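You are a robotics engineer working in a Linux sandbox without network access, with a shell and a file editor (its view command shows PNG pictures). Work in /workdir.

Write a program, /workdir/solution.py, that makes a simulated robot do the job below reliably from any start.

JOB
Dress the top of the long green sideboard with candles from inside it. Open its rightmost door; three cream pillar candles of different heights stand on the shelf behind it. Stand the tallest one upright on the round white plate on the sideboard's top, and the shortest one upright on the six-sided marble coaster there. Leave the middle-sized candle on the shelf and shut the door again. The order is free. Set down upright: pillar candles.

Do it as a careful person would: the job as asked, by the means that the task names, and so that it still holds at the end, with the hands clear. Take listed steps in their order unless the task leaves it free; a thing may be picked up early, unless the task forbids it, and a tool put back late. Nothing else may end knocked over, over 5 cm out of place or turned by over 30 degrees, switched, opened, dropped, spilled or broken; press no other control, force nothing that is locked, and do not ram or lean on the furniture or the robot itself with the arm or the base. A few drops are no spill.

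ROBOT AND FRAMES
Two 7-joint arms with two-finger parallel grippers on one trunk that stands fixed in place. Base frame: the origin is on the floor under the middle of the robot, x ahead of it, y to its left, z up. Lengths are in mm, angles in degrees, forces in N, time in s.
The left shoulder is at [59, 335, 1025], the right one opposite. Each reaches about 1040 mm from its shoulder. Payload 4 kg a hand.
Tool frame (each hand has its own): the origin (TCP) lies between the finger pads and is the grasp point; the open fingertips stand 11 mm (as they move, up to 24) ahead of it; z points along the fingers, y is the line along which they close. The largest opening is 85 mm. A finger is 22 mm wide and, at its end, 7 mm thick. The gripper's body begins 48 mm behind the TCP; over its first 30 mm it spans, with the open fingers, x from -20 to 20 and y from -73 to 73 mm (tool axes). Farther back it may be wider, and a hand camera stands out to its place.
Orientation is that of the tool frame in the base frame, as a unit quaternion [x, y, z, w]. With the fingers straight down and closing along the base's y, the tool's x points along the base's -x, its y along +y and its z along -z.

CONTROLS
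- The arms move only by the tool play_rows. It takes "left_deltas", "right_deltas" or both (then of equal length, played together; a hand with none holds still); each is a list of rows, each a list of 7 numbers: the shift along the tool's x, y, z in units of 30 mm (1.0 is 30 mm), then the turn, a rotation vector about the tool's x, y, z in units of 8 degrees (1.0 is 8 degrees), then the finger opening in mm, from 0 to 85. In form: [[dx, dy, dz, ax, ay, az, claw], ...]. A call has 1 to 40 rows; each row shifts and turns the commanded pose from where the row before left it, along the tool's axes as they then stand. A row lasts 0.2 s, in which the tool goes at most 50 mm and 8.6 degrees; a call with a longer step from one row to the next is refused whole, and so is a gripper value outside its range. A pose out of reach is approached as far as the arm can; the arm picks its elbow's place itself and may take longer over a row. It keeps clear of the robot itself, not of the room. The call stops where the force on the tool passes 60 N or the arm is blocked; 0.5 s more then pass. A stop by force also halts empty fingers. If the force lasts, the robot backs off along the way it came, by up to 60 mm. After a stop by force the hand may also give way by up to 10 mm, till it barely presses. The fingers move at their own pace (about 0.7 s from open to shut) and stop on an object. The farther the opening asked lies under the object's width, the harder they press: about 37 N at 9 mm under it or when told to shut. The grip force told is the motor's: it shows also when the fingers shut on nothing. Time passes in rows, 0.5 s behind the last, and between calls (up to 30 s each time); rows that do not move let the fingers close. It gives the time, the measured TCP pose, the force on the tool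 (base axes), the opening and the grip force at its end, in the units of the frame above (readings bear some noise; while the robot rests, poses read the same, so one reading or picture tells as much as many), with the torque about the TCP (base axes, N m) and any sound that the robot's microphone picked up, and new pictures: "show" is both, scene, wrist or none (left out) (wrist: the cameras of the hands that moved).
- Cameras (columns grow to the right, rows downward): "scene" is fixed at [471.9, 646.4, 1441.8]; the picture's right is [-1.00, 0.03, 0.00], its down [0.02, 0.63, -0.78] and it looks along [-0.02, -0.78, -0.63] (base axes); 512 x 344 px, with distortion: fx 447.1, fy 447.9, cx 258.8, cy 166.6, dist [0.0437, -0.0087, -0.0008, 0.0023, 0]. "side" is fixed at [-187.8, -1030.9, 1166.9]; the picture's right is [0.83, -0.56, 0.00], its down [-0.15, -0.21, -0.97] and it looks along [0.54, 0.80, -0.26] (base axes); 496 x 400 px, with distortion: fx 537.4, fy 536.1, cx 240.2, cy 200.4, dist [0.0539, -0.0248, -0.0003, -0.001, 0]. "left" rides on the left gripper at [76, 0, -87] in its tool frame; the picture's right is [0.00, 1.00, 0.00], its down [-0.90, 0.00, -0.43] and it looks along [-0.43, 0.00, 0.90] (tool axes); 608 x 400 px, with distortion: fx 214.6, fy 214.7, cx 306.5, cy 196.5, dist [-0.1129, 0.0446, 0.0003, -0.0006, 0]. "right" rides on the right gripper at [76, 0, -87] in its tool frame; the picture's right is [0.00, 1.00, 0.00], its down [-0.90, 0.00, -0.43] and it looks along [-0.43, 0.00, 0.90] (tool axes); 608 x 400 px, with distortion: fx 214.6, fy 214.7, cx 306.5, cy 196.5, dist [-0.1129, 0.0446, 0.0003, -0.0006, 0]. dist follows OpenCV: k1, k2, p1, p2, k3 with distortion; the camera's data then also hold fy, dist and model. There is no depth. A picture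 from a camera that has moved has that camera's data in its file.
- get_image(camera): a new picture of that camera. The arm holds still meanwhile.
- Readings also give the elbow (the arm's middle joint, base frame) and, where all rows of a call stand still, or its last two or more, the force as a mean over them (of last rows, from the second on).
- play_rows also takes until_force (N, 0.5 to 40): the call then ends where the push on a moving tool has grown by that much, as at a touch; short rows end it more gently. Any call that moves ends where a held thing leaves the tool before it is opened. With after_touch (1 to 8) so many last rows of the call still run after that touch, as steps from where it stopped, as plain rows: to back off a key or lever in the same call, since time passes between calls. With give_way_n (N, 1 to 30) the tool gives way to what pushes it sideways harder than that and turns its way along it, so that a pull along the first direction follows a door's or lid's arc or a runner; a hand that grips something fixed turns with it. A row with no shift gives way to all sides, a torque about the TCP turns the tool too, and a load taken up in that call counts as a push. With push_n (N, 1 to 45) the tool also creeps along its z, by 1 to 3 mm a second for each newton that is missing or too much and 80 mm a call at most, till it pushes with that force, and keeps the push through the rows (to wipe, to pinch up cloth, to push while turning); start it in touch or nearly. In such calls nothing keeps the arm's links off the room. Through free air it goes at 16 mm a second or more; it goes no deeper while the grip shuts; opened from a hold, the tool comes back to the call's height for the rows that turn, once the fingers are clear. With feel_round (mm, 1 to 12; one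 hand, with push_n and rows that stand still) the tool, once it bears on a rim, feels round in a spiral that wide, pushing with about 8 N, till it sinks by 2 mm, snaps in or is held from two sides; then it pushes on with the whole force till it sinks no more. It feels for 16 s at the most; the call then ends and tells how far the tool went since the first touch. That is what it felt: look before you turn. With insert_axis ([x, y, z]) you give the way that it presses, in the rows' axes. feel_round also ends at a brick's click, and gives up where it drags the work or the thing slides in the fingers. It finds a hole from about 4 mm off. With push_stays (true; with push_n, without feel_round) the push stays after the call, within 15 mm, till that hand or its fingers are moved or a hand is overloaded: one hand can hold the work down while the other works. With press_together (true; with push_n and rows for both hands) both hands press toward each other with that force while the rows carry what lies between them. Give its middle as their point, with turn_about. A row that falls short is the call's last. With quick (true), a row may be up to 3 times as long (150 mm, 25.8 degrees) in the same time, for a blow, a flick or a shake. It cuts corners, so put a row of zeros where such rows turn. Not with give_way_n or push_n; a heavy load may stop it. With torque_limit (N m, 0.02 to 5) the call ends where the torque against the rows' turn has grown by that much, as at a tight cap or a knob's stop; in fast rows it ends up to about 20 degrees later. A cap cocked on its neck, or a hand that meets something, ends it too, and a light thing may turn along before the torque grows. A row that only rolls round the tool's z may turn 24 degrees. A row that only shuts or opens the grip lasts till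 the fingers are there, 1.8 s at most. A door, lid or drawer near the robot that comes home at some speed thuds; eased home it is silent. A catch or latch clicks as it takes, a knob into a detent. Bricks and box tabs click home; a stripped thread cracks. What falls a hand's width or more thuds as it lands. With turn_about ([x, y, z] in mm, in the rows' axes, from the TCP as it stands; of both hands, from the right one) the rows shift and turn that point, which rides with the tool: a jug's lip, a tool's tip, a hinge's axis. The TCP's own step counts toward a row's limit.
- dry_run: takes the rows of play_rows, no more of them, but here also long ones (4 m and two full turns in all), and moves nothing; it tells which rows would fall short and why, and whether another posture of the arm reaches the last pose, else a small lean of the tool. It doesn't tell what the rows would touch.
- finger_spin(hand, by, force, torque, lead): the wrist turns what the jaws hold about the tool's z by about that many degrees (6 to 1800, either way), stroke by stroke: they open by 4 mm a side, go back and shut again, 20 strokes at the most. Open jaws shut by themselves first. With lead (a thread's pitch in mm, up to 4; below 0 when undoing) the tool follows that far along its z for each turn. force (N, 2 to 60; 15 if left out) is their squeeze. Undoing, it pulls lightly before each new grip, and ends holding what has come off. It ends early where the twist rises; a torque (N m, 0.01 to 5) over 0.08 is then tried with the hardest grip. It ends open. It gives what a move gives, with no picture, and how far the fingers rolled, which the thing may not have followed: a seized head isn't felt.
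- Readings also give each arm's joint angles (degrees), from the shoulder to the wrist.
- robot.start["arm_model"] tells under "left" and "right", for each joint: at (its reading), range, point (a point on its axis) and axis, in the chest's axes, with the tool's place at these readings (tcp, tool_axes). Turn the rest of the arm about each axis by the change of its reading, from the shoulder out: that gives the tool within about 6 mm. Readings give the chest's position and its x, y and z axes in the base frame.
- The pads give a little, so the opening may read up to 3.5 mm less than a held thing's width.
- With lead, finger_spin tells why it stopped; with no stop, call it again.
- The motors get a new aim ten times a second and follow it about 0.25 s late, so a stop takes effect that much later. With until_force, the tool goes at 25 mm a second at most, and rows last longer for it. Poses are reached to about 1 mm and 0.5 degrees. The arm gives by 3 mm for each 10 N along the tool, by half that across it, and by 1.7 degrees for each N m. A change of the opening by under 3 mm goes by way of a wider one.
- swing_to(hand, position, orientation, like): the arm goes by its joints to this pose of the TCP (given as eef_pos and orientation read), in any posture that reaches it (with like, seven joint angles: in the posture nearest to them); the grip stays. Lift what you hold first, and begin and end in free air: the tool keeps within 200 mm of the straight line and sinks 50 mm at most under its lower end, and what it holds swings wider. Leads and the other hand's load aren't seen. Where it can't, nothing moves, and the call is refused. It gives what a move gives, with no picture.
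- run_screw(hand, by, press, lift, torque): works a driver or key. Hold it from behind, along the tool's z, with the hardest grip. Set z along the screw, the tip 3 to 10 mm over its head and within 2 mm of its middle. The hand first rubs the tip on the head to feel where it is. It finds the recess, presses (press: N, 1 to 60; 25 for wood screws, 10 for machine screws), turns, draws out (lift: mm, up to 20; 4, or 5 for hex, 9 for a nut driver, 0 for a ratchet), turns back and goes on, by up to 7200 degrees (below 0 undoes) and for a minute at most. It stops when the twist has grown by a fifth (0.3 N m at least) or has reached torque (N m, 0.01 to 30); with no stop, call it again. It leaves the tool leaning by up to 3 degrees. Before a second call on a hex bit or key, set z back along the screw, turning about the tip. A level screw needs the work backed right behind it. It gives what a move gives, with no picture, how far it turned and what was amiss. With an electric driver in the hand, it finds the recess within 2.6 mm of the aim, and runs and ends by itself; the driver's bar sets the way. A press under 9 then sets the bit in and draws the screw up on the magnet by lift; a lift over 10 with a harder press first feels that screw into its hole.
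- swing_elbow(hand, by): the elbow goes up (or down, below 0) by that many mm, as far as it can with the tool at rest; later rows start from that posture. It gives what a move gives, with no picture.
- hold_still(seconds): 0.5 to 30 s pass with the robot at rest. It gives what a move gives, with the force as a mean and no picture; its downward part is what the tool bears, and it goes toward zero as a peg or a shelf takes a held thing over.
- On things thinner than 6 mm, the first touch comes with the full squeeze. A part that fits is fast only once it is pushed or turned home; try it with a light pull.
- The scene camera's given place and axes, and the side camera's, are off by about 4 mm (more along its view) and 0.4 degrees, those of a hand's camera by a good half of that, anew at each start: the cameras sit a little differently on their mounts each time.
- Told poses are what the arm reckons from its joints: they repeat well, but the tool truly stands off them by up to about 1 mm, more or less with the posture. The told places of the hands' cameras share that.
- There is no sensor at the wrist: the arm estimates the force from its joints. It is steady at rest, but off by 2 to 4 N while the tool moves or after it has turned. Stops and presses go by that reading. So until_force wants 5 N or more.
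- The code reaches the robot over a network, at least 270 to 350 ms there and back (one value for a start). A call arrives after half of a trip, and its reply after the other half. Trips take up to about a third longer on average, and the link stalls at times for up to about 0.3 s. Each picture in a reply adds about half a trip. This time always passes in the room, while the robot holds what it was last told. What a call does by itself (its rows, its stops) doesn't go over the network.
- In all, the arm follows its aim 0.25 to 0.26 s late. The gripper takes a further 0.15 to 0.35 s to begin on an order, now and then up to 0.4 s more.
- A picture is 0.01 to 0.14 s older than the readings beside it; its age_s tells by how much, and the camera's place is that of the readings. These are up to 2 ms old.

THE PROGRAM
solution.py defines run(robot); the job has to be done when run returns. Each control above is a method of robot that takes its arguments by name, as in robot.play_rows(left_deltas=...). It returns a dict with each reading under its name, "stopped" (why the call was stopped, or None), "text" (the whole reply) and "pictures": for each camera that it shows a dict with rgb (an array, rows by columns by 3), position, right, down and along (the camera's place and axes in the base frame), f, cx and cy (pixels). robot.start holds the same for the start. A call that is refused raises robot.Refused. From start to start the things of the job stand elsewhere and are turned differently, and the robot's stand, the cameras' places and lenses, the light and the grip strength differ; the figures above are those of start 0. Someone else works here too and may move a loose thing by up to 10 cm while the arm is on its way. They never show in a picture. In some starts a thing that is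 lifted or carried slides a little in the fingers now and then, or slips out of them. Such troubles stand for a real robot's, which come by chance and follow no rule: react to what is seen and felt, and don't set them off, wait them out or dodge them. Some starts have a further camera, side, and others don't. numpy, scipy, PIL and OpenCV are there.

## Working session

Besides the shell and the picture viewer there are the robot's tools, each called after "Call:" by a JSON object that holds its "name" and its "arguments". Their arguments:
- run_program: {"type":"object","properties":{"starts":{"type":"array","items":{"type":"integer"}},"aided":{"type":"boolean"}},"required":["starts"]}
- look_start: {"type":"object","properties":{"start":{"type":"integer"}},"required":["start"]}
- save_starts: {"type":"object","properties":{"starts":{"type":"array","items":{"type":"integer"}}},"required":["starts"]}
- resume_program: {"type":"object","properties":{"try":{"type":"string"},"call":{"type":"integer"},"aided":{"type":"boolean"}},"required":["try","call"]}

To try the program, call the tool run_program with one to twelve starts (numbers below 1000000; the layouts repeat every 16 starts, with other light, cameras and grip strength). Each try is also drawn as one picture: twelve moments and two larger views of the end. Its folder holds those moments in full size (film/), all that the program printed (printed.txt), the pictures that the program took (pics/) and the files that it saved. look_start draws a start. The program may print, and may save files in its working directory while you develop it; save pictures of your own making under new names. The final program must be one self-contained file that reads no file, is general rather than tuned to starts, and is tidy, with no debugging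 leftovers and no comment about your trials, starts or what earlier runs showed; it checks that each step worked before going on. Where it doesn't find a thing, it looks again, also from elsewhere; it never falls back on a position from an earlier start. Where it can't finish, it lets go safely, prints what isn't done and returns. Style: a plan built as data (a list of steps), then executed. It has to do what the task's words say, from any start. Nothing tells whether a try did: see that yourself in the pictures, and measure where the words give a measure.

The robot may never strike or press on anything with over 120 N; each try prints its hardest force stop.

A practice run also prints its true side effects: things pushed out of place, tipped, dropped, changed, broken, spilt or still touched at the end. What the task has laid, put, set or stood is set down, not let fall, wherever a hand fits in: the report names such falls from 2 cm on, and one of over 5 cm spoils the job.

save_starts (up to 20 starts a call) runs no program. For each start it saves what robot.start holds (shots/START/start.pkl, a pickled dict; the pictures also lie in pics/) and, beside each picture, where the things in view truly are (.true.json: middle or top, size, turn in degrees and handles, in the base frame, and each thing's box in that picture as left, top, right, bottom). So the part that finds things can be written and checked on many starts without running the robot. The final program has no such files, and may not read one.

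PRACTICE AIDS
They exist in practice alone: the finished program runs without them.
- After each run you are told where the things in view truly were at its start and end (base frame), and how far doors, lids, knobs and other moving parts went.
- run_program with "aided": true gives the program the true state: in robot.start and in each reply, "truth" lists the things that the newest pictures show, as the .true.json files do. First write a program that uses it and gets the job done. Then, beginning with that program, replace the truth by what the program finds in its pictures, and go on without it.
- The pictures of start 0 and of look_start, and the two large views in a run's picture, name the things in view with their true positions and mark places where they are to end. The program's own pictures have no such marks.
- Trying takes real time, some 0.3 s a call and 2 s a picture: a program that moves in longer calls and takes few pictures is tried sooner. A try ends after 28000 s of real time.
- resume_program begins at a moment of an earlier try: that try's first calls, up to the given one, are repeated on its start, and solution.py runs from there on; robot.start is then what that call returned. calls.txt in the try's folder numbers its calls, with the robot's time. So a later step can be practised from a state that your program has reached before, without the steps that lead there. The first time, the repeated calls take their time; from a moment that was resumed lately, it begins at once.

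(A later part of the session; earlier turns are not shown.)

View /workdir/pics/m_scene_0.png

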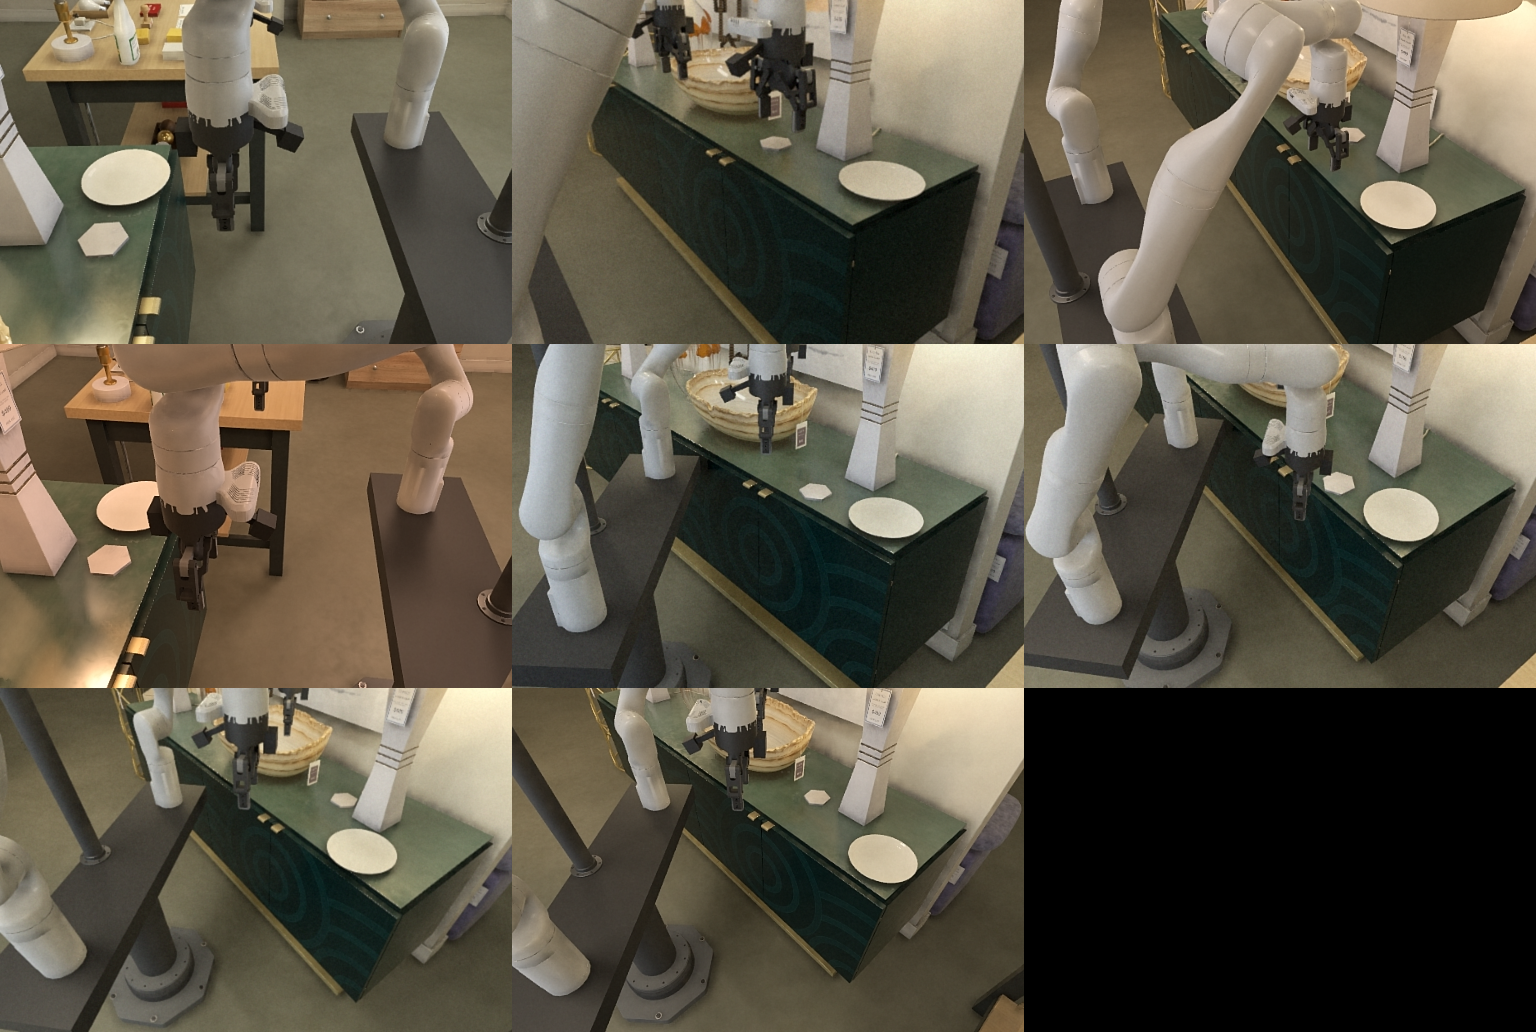

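View /workdir/pics/m_scene_1.png

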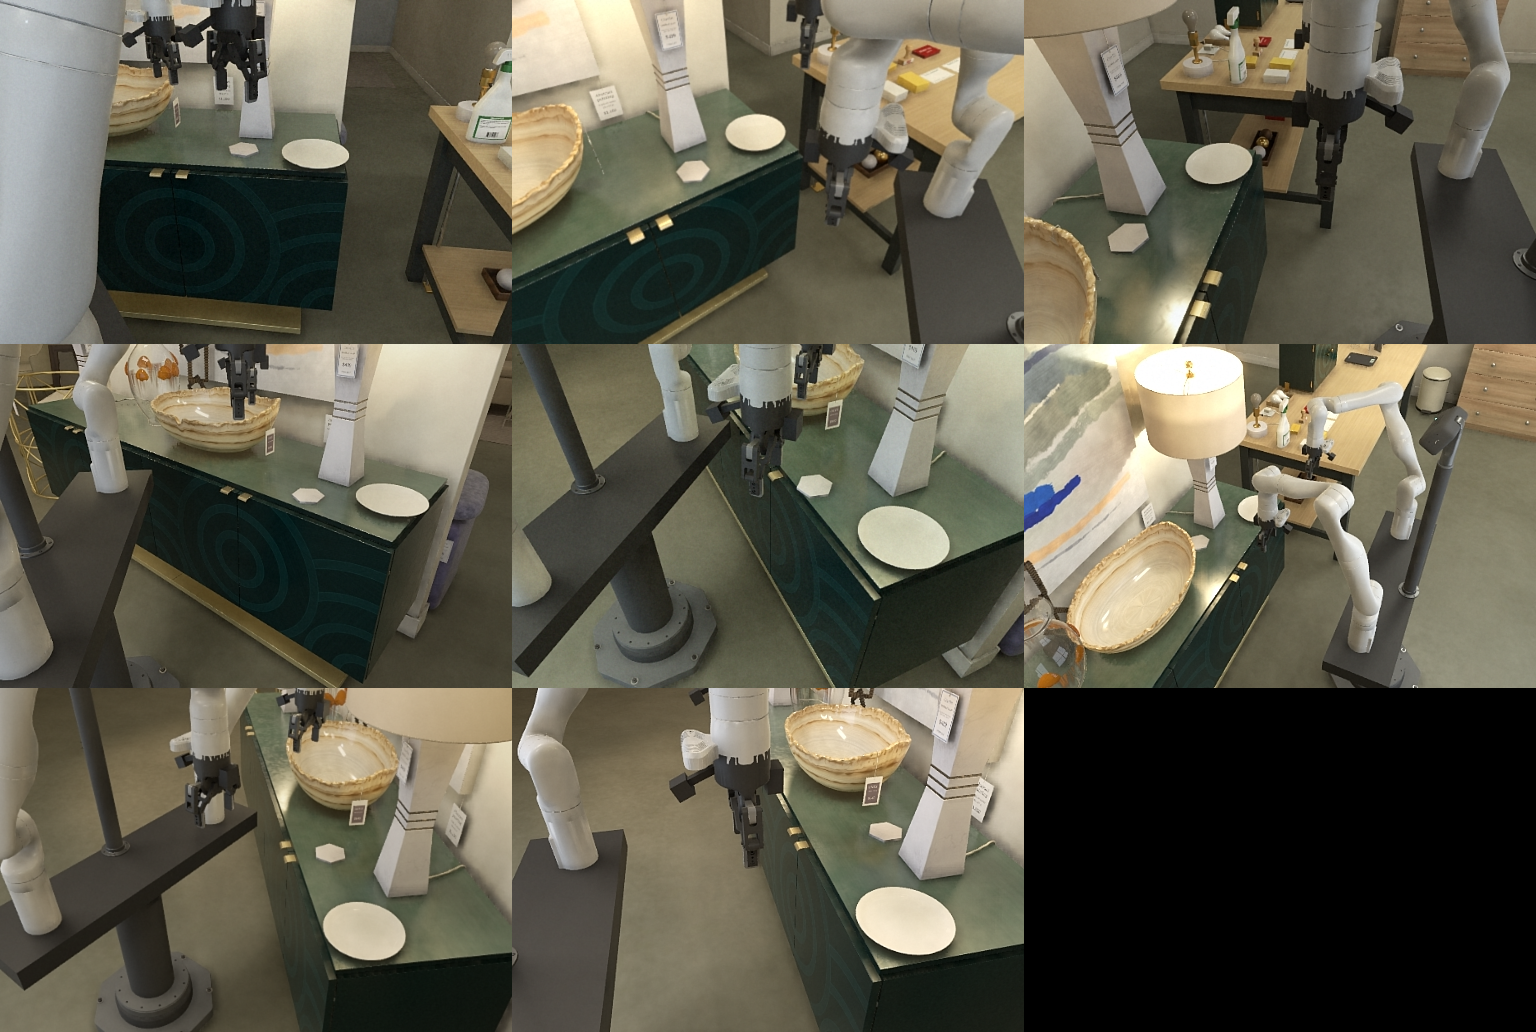

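View /workdir/pics/m_right_0.png

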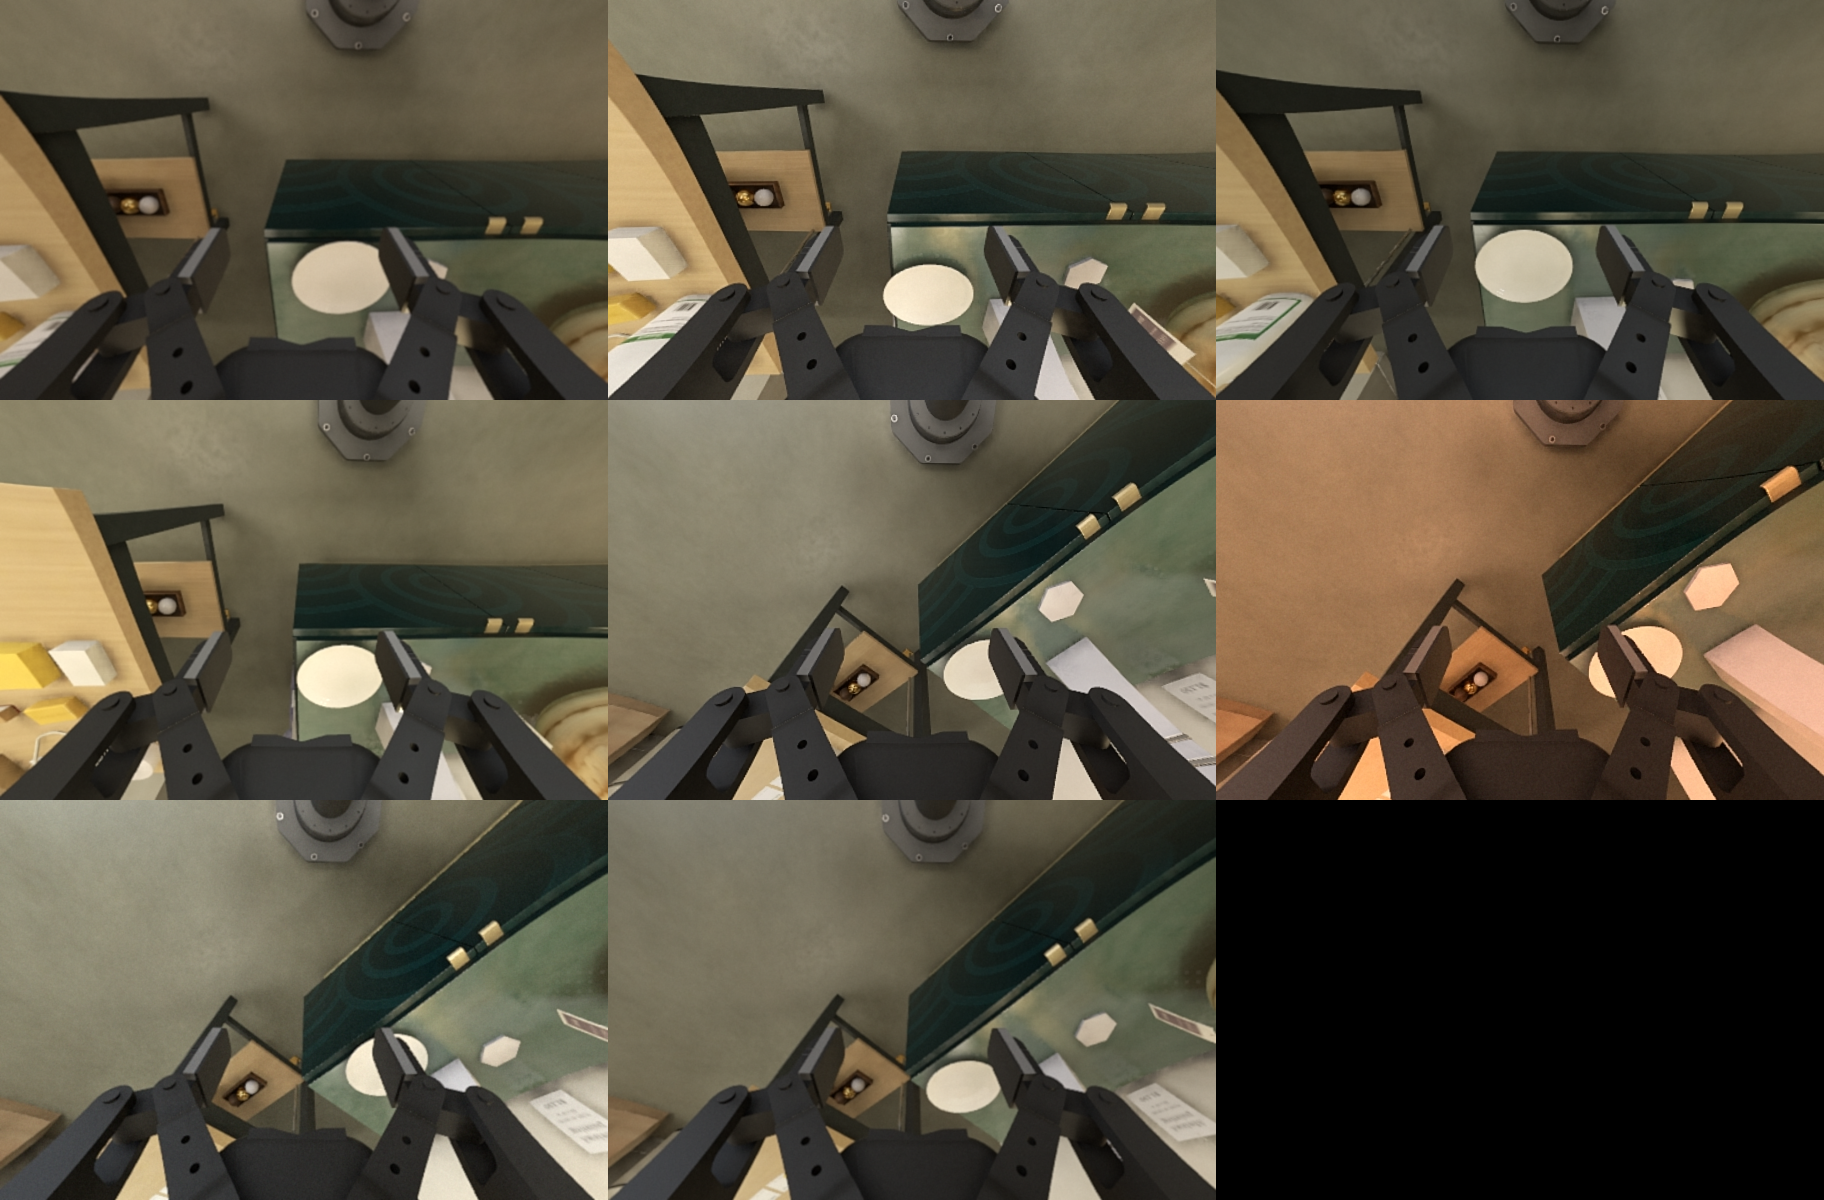

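View /workdir/pics/m_left_0.png

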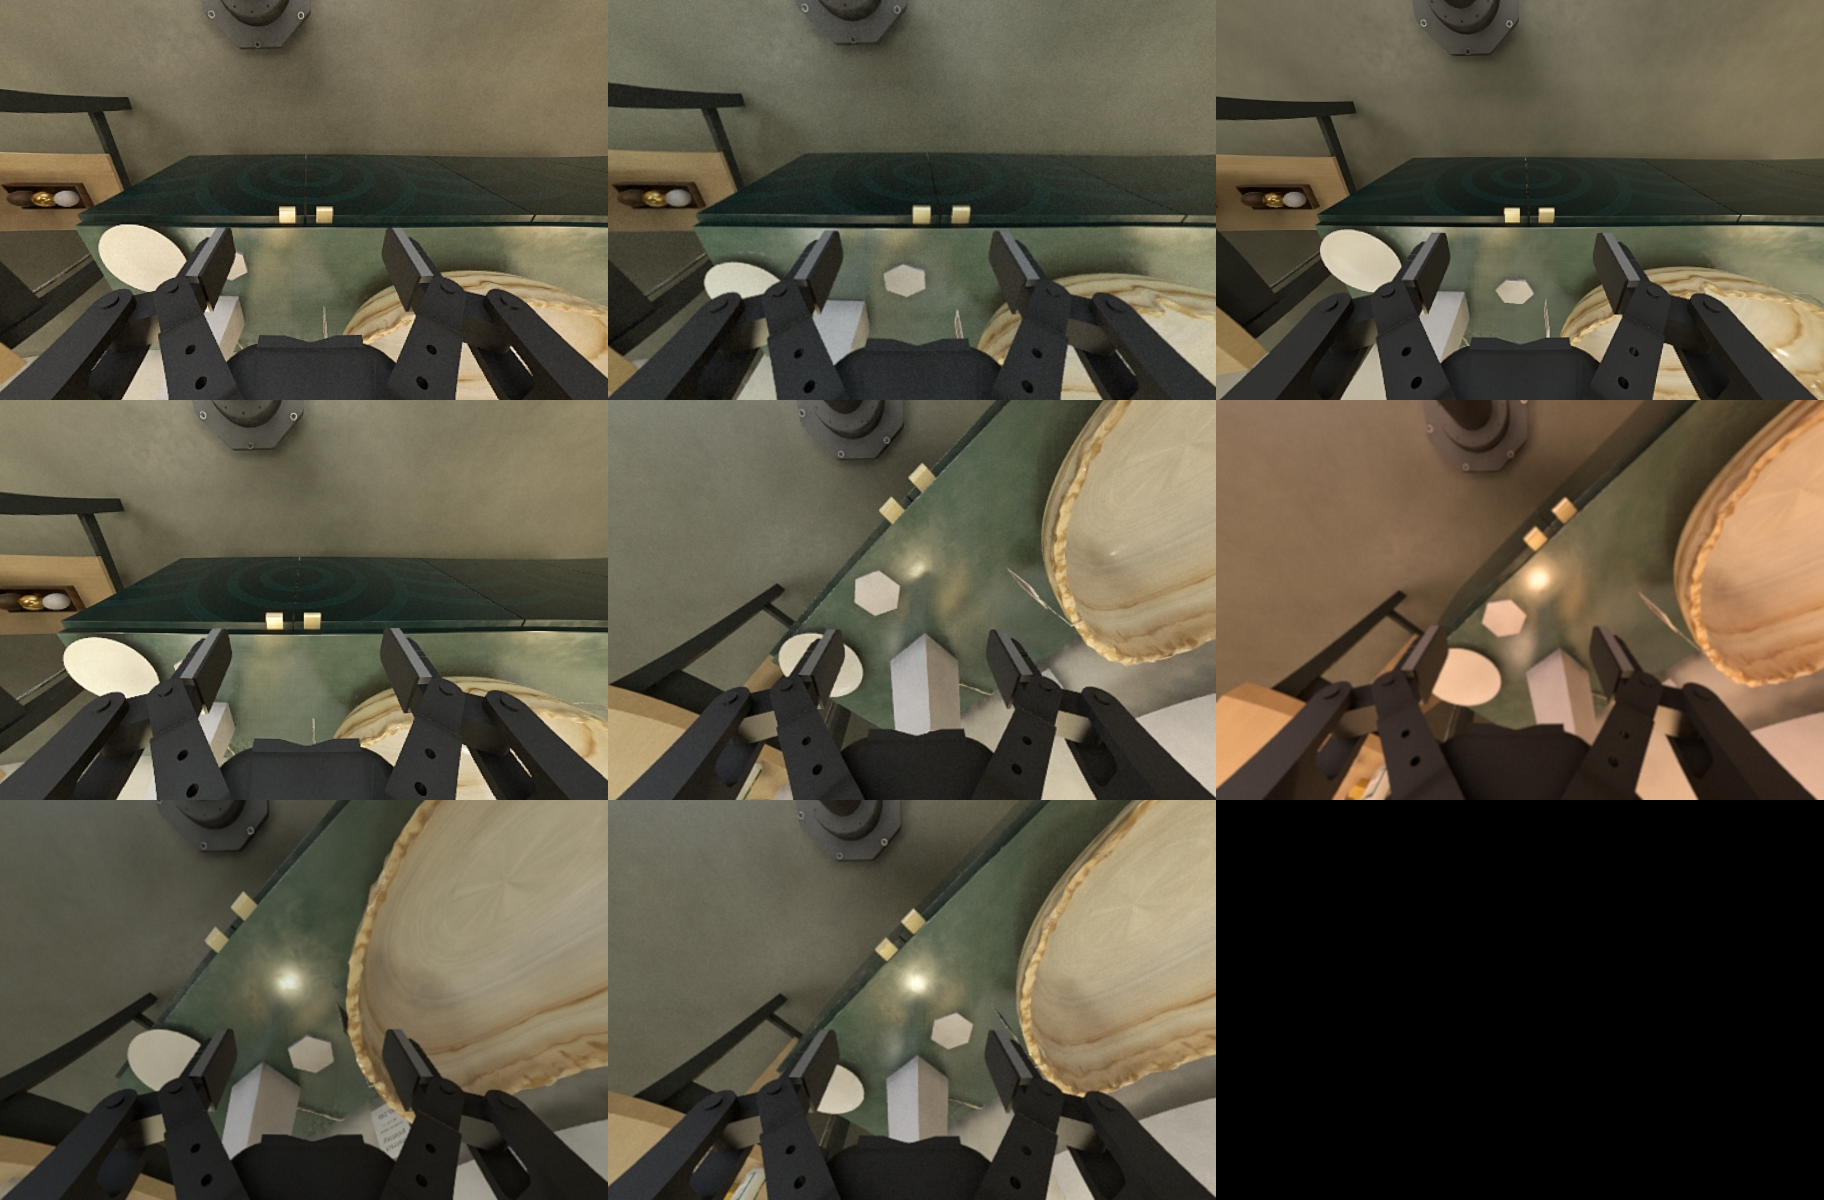

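View /workdir/pics/m_side_0.png

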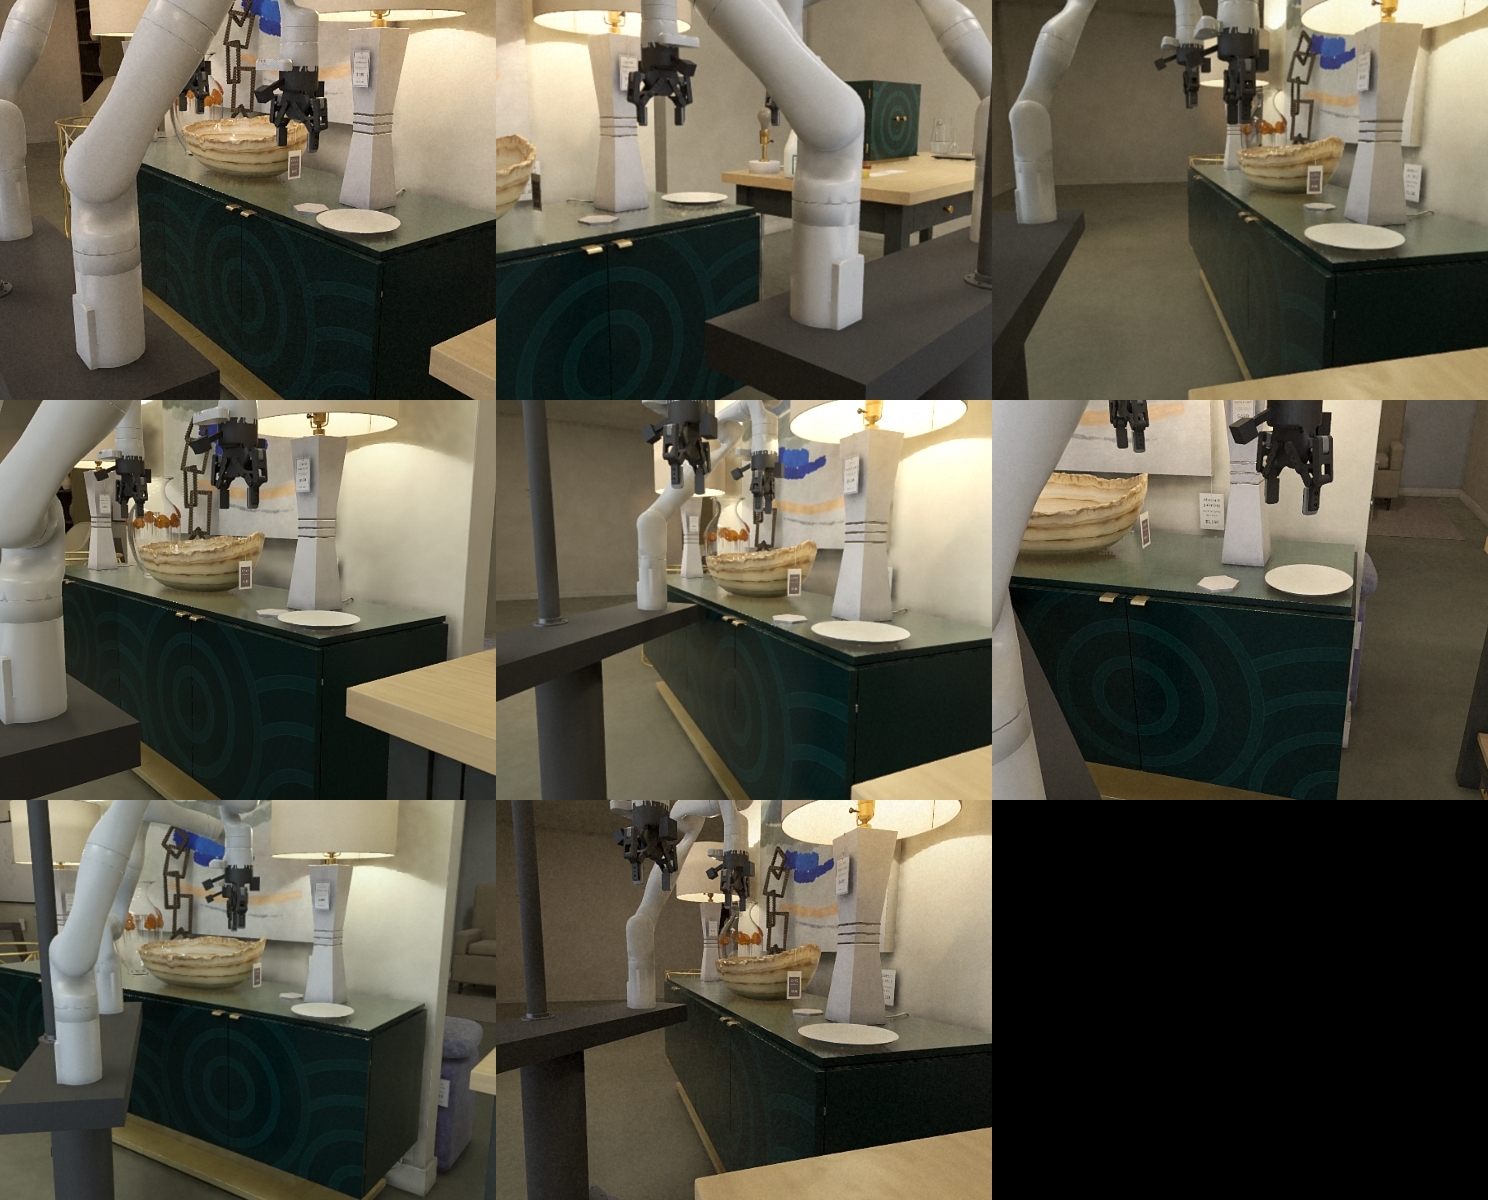

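Call:
{"name": "look_start", "arguments": {"start": 9}}

```text
t: 0.0
left_eef_pos: [376.1, 3.1, 1057.6]
left_orientation: [-0.001, 1.0, 0.0, -0.001]
left_wrist_force: [0.0, 0.0, 0.0]
left_moment: [0.0, 0.0, 0.0]
left_finger_gap: 85.1
left_finger_force: 0.0
left_joint angles: [47.6, 20.1, 2.7, 79.5, -1.0, 80.5, 135.0]
left_elbow: [162.1, 226.0, 1420.1]
right_eef_pos: [467.7, -418.1, 1102.7]
right_orientation: [0.001, 1.0, -0.001, 0.0]
right_wrist_force: [0.0, 0.0, 0.0]
right_moment: [0.0, 0.0, 0.0]
right_finger_gap: 85.1
right_finger_force: 0.2
right_joint angles: [32.2, 21.5, 66.5, 81.1, -19.6, 89.9, -147.3]
right_elbow: [199.9, -253.0, 1413.9]
chest position: [0.1, -0.1, 1024.8]
chest axes: [[1.0, 0.0, 0.0], [0.0, 1.0, 0.0], [0.0, 0.0, 1.0]]
pictures: runs/002_start9/pics/000_scene.png, runs/002_start9/pics/000_right.png, runs/002_start9/pics/000_left.png, runs/002_start9/pics/000_side.png
```

```bash
cd /workdir; python3 -c "
from PIL import Image
a=Image.open('shots/1/pics/000_side.png').crop((70,220,160,280)).resize((720,480),Image.BICUBIC)
b=Image.open('shots/3/pics/000_scene.png').crop((80,280,170,340)).resize((720,480),Image.BICUBIC)
c=Image.open('shots/9/pics/000_scene.png').crop((95,200,185,260)).resize((720,480),Image.BICUBIC)
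d=Image.open('shots/5/pics/000_right.png').crop((518,40,608,100)).resize((720,480),Image.BICUBIC)
M=Image.new('RGB',(1440,960))
for i,im in enumerate([a,b,c,d]): M.paste(im,((i%2)*720,(i//2)*480))
M=M.point(lambda v:int(255*(v/255)**0.6))
M.save('pics/z.png')"
```

```text
(no output)
```

View /workdir/pics/z.png

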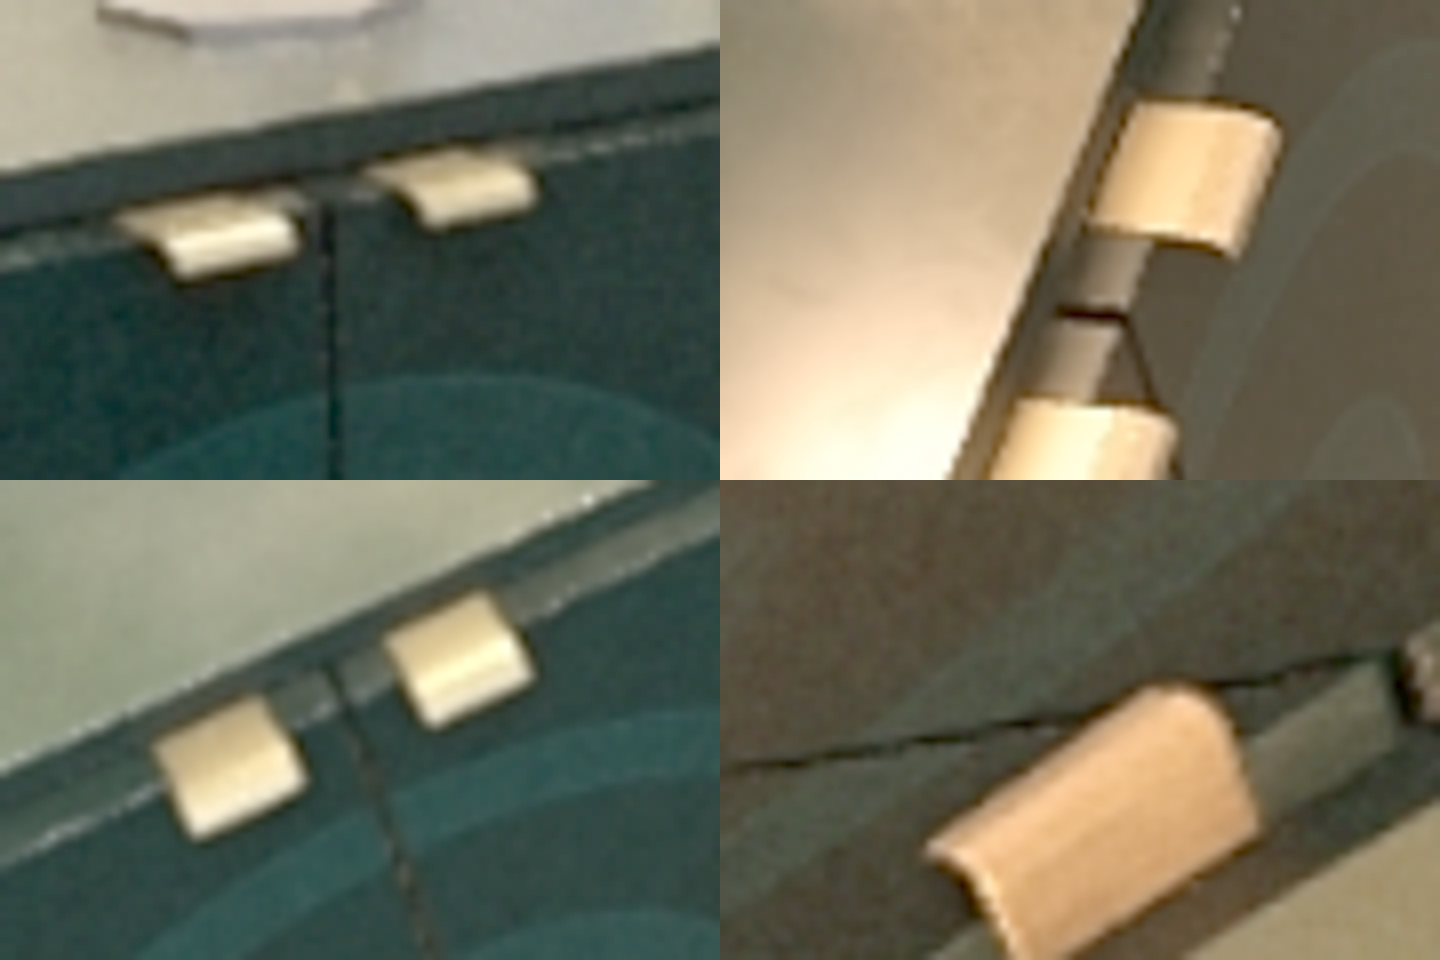

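```bash
mkdir -p /workdir/dev && cd /workdir/dev && cat > base.py <<'EOF'
import numpy as np, pickle, json, time
import cv2
from scipy.spatial.transform import Rotation as Rot

UP = np.array([0., 0., 1.])
def unit(v):
    v = np.asarray(v, float); return v / np.linalg.norm(v)
def rz(deg): return Rot.from_euler('z', deg, degrees=True).as_matrix()
def aim(yaw, pitch, roll=0.):
    """tool z heading yaw, pitched down by pitch, camera on top"""
    c, s = np.cos(np.radians(pitch)), np.sin(np.radians(pitch))
    z = np.array([c, 0, -s]); x = np.array([s, 0, c])
    return rz(yaw) @ np.column_stack([x, np.cross(z, x), z]) @ rz(roll)

class Bot:
    def __init__(s, robot):
        s.r = robot; s.last = robot.start
        s.grip = {'left': 85., 'right': 85.}
        s.n = 0
    def pose(s, h):
        return np.array(s.last[h + '_eef_pos']), Rot.from_quat(s.last[h + '_orientation']).as_matrix()
    def note(s, h, r, tag=''):
        print(tag, 't', r['t'], h, r[h+'_eef_pos'], 'F', r[h+'_wrist_force'], 'gap', r[h+'_finger_gap'], r[h+'_finger_force'], 'q', r[h+'_joint angles'], 'elb', r[h+'_elbow'], 'stop', r['stopped'])
    def rows(s, h, poses, step=45., turn=8.):
        p, R = s.pose(h); rows = []
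        for q, S in poses:
            w = Rot.from_matrix(R.T @ S).as_rotvec()
            n = int(max(1, np.ceil(np.linalg.norm(q - p) / step), np.ceil(np.degrees(np.linalg.norm(w)) / turn)))
            d = (q - p) / n
            for i in range(n):
                rows.append([*(R.T @ d / 30), *(np.degrees(w) / n / 8), s.grip[h]])
                R = R @ Rot.from_rotvec(w / n).as_matrix()
            p = q
        return [[float(x) for x in r] for r in rows]
    def move(s, h, poses, step=45., turn=8., **kw):
        rows = s.rows(h, [(np.asarray(p, float), R) for p, R in poses], step, turn)
        for i in range(0, len(rows), 40):
            s.last = s.r.play_rows(**{h + '_deltas': rows[i:i + 40]}, **kw)
            s.note(h, s.last, 'move')
            if s.last['stopped']: print(s.last['text']); break
        return s.last
    def claw(s, h, w):
        s.grip[h] = w
        s.last = s.r.play_rows(**{h + '_deltas': [[0, 0, 0, 0, 0, 0, w]]})
        s.note(h, s.last, 'claw')
    def swing(s, h, p, R, like=None):
        kw = {} if like is None else {'like': [float(x) for x in like]}
        s.last = s.r.swing_to(hand=h, position=[float(x) for x in p], orientation=[float(x) for x in Rot.from_matrix(R).as_quat()], **kw)
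        s.note(h, s.last, 'swing')
    def look(s, cam, tag=''):
        r = s.r.get_image(camera=cam)
        s.n += 1
        pickle.dump(r, open(f'look_{s.n:02d}_{cam}_{tag}.pkl', 'wb'))
        return r
EOF
cat > e1.py <<'EOF'
def run(robot):
    b = Bot(robot)
    tr = robot.start['truth']
    print(tr)
    things = tr['things'] if isinstance(tr, dict) and 'things' in tr else tr
    door = [t for t in things if 'door' in t['name']][0]
    P = np.array(door['pivot']); H = np.array(door['handles'][0])
    yaw = round((np.degrees(np.arctan2(*(H - P)[1::-1])) - 92.45) / 5) * 5
    W = lambda u, v, z, th=0: P + rz(yaw + th) @ np.array([u, v, z], float)
    h = 'left'
    # fingers down, camera on the robot's side
    D = lambda th=0, pitch=90: aim(yaw + th, pitch, 180)
    b.move(h, [(W(-60, 467, 850), D())])
    b.look(h, 'above')
    b.move(h, [(W(-100, 440, 800), D(0, 60))])
    b.look(h, 'front')
    b.move(h, [(W(-70, 380, 800), aim(yaw + 70, 60, 180))])
    b.look(h, 'sidev')
    b.grip[h] = 55
    b.move(h, [(W(-40, 467, 800), D(0, 75))])
    b.look(h, 'pre')
    b.move(h, [(W(-24, 467, 733), D(0, 75))], until_force=8)
    b.look(h, 'at')
    b.claw(h, 0)
    r = b.look(h, 'gripped'); print(r['truth'])
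    for a in range(0, 50, 10):
        b.move(h, [(W(-24, 467, 733, t), D(t, 75)) for t in np.arange(a + 2, a + 10.1, 2)])
    r = b.look('scene'); print(r['truth'])
    b.look('side')
    b.claw(h, 55)
    b.move(h, [(W(-30, 467, 800, 50), D(50, 75))])
    b.move(h, [(W(-200, 450, 800), D(0, 75))])
    r = b.look(h, 'in1'); print(r['truth'])
    b.move(h, [(W(-150, 430, 720), aim(yaw - 20, 50, 180))])
    r = b.look(h, 'in2'); print(r['truth'])
    print(r['text'])
EOF
cat base.py e1.py > ../solution.py
```

```text
(no output)
```

Call:
{"name": "run_program", "arguments": {"starts": [0], "aided": true}}

```text
start 0: the program ran to its end; ended at 37 s after 25 calls; force stops 0; side effects: none; picture: runs/003_start0/film.png
truly, at the start (base frame, mm): fourth sideboard door middle [667.0, -53.0, 484.0], turned to 0.0 degrees (shut 0.0, open 108.0); side plate middle [755.0, -154.0, 770.0], turned -175.0 degrees; marble coaster middle [767.0, 28.0, 764.0], turned -86.0 degrees; bowl price tag middle [889.0, 248.0, 862.0], turned to -0.0 degrees (shut -2.0, open 150.0)
truly, at the end (base frame, mm): fourth sideboard door middle [476.0, -139.0, 484.0], turned to 50.1 degrees (shut 0.0, open 108.0); tall pillar candle middle [874.0, -165.0, 545.0], turned -104.0 degrees; side plate middle [755.0, -154.0, 770.0], turned -175.0 degrees; short pillar candle middle [855.0, 124.0, 512.0], turned -114.0 degrees; marble coaster middle [767.0, 28.0, 764.0], turned -86.0 degrees; medium pillar candle middle [850.0, -20.0, 525.0], turned -90.0 degrees; bowl price tag middle [889.0, 248.0, 862.0], turned to -0.0 degrees (shut -2.0, open 150.0); third sideboard door middle [667.0, 463.0, 484.0], turned to 0.0 degrees (shut 0.0, open 100.0)
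truly, parts that move: fourth sideboard door turns from 0 (shut) to 108 (open) degrees: 0 at the start, 0 to 50.2 on the way, 50.1 at the end; bowl price tag turns from -2 (shut) to 150 (open) degrees: -0 at the start, -0 to -0 on the way, -0 at the end; right lamp price tag turns from -2 (shut) to 150 (open) degrees: -0 at the start, -0 to -0 on the way, -0 at the end; third sideboard door turns from 0 (shut) to 100 (open) degrees: 0 at the start, 0 to 0 on the way, 0 at the end

[{'name': 'fourth sideboard door', 'centre': [476.0, -139.0, 484.0], 'handles': [[292.0, -16.0, 735.0]], 'moves': 'turns', 'axis': [0.0, 0.0, 1.0], 'pivot': [663.0, -300.0, 0.0], 'now': 50.1, 'shut_open': [0.0, 108.0]}, {'name': 'tall pillar candle', 'centre': [874.0, -165.0, 545.0], 'size': [70.0, 70.0, 140.0], 'yaw': -104.0, 'tilt': 0, 'foot_top_z': [475.0, 615.0]}, {'name': 'side plate', 'centre': [755.0, -154.0, 770.0], 'size': [200.0, 197.0, 20.0], 'yaw': -175.0, 'tilt': 0, 'foot_top_z': [760.0, 780.0]}, {'name': 'short pillar candle', 'centre': [855.0, 124.0, 512.0], 'size': [70.0, 70.0, 75.0], 'yaw': -114.0, 'tilt': 0, 'foot_top_z': [475.0, 550.0]}, {'name': 'marble coaster', 'centre': [767.0, 28.0, 764.0], 'size': [87.0, 100.0, 8.0], 'yaw': -86.0, 'tilt': 0, 'foot_top_z': [760.0, 768.0]}, {'name': 'bowl price tag', 'centre': [889.0, 248.0, 862.0], 'moves': 'turns', 'axis': [-0.8, 0.6, 0.0], 'pivot': [889.0, 248.0, 954.0], 'now': -0.0, 'shut_open': [-2.0, 150.0]}]
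move t 36.4 left [512.2, 129.3, 720.5] F [0.1, 0.2, 2.1] gap 55.2 0.0 q [50.6, 59.1, 32.3, 134.5, 17.0, -50.1, 142.0] elb [295.0, 53.2, 1237.9] stop None
[{'name': 'fourth sideboard door', 'centre': [476.0, -139.0, 484.0], 'handles': [[292.0, -16.0, 735.0]], 'moves': 'turns', 'axis': [0.0, 0.0, 1.0], 'pivot': [663.0, -300.0, 0.0], 'now': 50.1, 'shut_open': [0.0, 108.0]}, {'name': 'tall pillar candle', 'centre': [874.0, -165.0, 545.0], 'size': [70.0, 70.0, 140.0], 'yaw': -104.0, 'tilt': 0, 'foot_top_z': [475.0, 615.0]}, {'name': 'side plate', 'centre': [755.0, -154.0, 770.0], 'size': [200.0, 197.0, 20.0], 'yaw': -175.0, 'tilt': 0, 'foot_top_z': [760.0, 780.0]}, {'name': 'short pillar candle', 'centre': [855.0, 124.0, 512.0], 'size': [70.0, 70.0, 75.0], 'yaw': -114.0, 'tilt': 0, 'foot_top_z': [475.0, 550.0]}, {'name': 'marble coaster', 'centre': [767.0, 28.0, 764.0], 'size': [87.0, 100.0, 8.0], 'yaw': -86.0, 'tilt': 0, 'foot_top_z': [760.0, 768.0]}, {'name': 'medium pillar candle', 'centre': [850.0, -20.0, 525.0], 'size': [70.0, 70.0, 100.0], 'yaw': -90.0, 'tilt': 0, 'foot_top_z': [475.0, 575.0]}, {'name': 'bowl price tag', 'centre': [889.0, 248.0, 862.0], 'moves': 'turns', 'axis': [-0.8, 0.6, 0.0], 'pivot': [889.0, 248.0, 954.0], 'now': -0.0, 'shut_open': [-2.0, 150.0]}, {'name': 'third sideboard door', 'centre': [667.0, 463.0, 484.0], 'handles': [[643.0, 244.0, 735.0]], 'moves': 'turns', 'axis': [0.0, 0.0, -1.0], 'pivot': [663.0, 709.0, 0.0], 'now': 0.0, 'shut_open': [0.0, 100.0]}]
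taken
```

```bash
cd /workdir; ls runs/003_start0 runs/003_start0/pics; cut -c1-230 runs/003_start0/printed.txt; cat runs/003_start0/calls.txt | cut -c1-150 | head -8
cat > dev/mont.py <<'EOF'
import sys
from PIL import Image, ImageDraw
out, cols, *fs = sys.argv[1:]
cols=int(cols)
ims=[Image.open(f).convert('RGB') for f in fs]
w=max(i.size[0] for i in ims); h=max(i.size[1] for i in ims)
M=Image.new('RGB',(w*cols,h*((len(ims)+cols-1)//cols)))
for i,(im,f) in enumerate(zip(ims,fs)):
    ImageDraw.Draw(im).text((3,3),f[-32:],fill=(255,255,0))
    M.paste(im,((i%cols)*w,(i//cols)*h))
M.save(out)
EOF
python3 dev/mont.py pics/z.png 3 $(ls runs/003_start0/pics/*.png | grep -v 000_ | grep -v side)
```

```text
runs/003_start0:
calls.txt
film
film.png
look_01_left_above.pkl
look_02_left_front.pkl
look_03_left_sidev.pkl
look_04_left_pre.pkl
look_05_left_at.pkl
look_06_left_gripped.pkl
look_07_scene_.pkl
look_08_side_.pkl
look_09_left_in1.pkl
look_10_left_in2.pkl
pics
printed.txt
solution.py

runs/003_start0/pics:
000_left.json
000_left.png
000_right.json
000_right.png
000_scene.json
000_scene.png
000_side.json
000_side.png
002_left.json
002_left.png
004_left.json
004_left.png
007_left.json
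007_left.png
009_left.json
009_left.png
012_left.json
012_left.png
014_left.json
014_left.png
022_scene.json
022_scene.png
023_side.json
023_side.png
028_left.json
028_left.png
030_left.json
030_left.png
[{'name': 'fourth sideboard door', 'centre': [667.0, -53.0, 484.0], 'handles': [[643.0, 167.0, 735.0]], 'moves': 'turns', 'axis': [0.0, 0.0, 1.0], 'pivot': [663.0, -300.0, 0.0], 'now': 0.0, 'shut_open': [0.0, 108.0]}, {'name': 'si
move t 1.7 left [602.5, 166.8, 850.0] F [-0.4, 0.9, 0.4] gap 85.2 0.1 q [2.7, 48.5, -27.1, 75.0, 22.7, 62.1, 147.5] elb [373.0, 322.0, 1306.1] stop None
move t 4.6 left [563.7, 140.2, 800.7] F [-0.3, 1.3, 0.0] gap 85.2 0.0 q [46.7, 40.7, 26.0, 117.0, 50.7, -2.5, 98.6] elb [254.0, 132.9, 1341.9] stop None
move t 7.8 left [593.0, 80.4, 799.2] F [0.2, 2.7, -1.3] gap 85.2 0.0 q [48.4, 59.7, 20.1, 65.4, 12.3, 66.1, 66.9] elb [305.8, 60.8, 1235.0] stop None
move t 11.1 left [623.5, 165.3, 800.2] F [0.0, -0.4, 0.2] gap 55.2 0.0 q [10.9, 45.1, -12.4, 91.8, 25.7, 31.9, 141.4] elb [353.1, 278.9, 1323.2] stop None
move t 15.1 left [638.7, 168.2, 732.7] F [0.3, -0.2, 0.3] gap 55.2 0.1 q [12.1, 53.1, -9.5, 89.8, 28.2, 25.7, 138.7] elb [389.0, 265.0, 1278.1] stop None
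claw t 17.8 left [638.7, 167.9, 733.2] F [0.3, -1.0, -1.0] gap 33.5 36.5 q [12.5, 53.1, -9.2, 89.7, 28.3, 26.0, 138.4] elb [388.9, 262.0, 1278.9] stop None
[{'name': 'fourth sideboard door', 'centre': [667.0, -53.0, 484.0], 'handles': [[643.0, 167.0, 735.0]], 'moves': 'turns', 'axis': [0.0, 0.0, 1.0], 'pivot': [663.0, -300.0, 0.0], 'now': 0.0, 'shut_open': [0.0, 108.0]}, {'name': 'si
move t 20.1 left [558.7, 156.7, 733.4] F [2.1, 2.9, 0.4] gap 33.5 37.0 q [25.3, 47.5, 2.1, 104.2, 23.8, 17.2, 123.5] elb [343.0, 201.9, 1309.0] stop None
move t 22.1 left [481.0, 131.8, 733.7] F [1.5, 4.2, 2.2] gap 33.5 36.9 q [40.1, 44.8, 10.3, 113.6, 19.4, 13.9, 108.0] elb [290.9, 143.0, 1323.0] stop None
move t 23.9 left [408.0, 92.9, 733.4] F [0.2, 3.3, 2.7] gap 33.5 36.9 q [56.3, 44.3, 16.2, 117.8, 12.9, 15.5, 92.6] elb [228.9, 88.0, 1324.9] stop None
move t 25.7 left [343.5, 42.6, 733.3] F [-0.8, 5.0, 3.1] gap 33.5 36.7 q [70.1, 45.3, 19.3, 115.5, 3.5, 22.6, 80.8] elb [168.0, 50.1, 1319.0] stop None
move t 27.8 left [289.1, -18.0, 733.3] F [-1.2, 3.9, 1.8] gap 33.5 37.0 q [79.6, 47.7, 20.0, 107.5, -2.6, 33.0, 67.3] elb [122.1, 24.0, 1305.9] stop None
[{'name': 'fourth sideboard door', 'centre': [476.0, -139.0, 484.0], 'handles': [[292.0, -16.0, 735.0]], 'moves': 'turns', 'axis': [0.0, 0.0, 1.0], 'pivot': [663.0, -300.0, 0.0], 'now': 50.2, 'shut_open': [0.0, 108.0]}, {'name': '
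claw t 30.3 left [290.2, -18.7, 732.2] F [1.1, 1.6, 0.3] gap 55.2 0.0 q [79.5, 47.8, 19.9, 107.6, -2.3, 32.5, 67.7] elb [123.1, 22.9, 1306.0] stop None
move t 31.5 left [285.6, -22.6, 800.3] F [0.8, 1.0, -1.8] gap 55.2 0.1 q [82.6, 40.1, 23.4, 105.7, -1.8, 42.8, 67.6] elb [101.1, 60.0, 1345.1] stop None
move t 33.8 left [464.4, 150.1, 800.4] F [-1.0, 0.6, 0.4] gap 55.2 0.1 q [30.2, 32.6, 1.9, 120.2, 23.7, 15.2, 129.3] elb [259.0, 221.1, 1379.0] stop None
[{'name': 'fourth sideboard door', 'centre': [476.0, -139.0, 484.0], 'handles': [[292.0, -16.0, 735.0]], 'moves': 'turns', 'axis': [0.0, 0.0, 1.0], 'pivot': [663.0, -300.0, 0.0], 'now': 50.1, 'shut_open': [0.0, 108.0]}, {'name': '
move t 36.4 left [512.2, 129.3, 720.5] F [0.1, 0.2, 2.1] gap 55.2 0.0 q [50.6, 59.1, 32.3, 134.5, 17.0, -50.1, 142.0] elb [295.0, 53.2, 1237.9] stop None
[{'name': 'fourth sideboard door', 'centre': [476.0, -139.0, 484.0], 'handles': [[292.0, -16.0, 735.0]], 'moves': 'turns', 'axis': [0.0, 0.0, 1.0], 'pivot': [663.0, -300.0, 0.0], 'now': 50.1, 'shut_open': [0.0, 108.0]}, {'name': '
taken
1 1.7 s play_rows
2 2.0 s get_image
3 4.6 s play_rows
4 4.9 s get_image
5 7.8 s play_rows
6 8.3 s get_image
7 11.1 s play_rows
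8 11.4 s get_image
```

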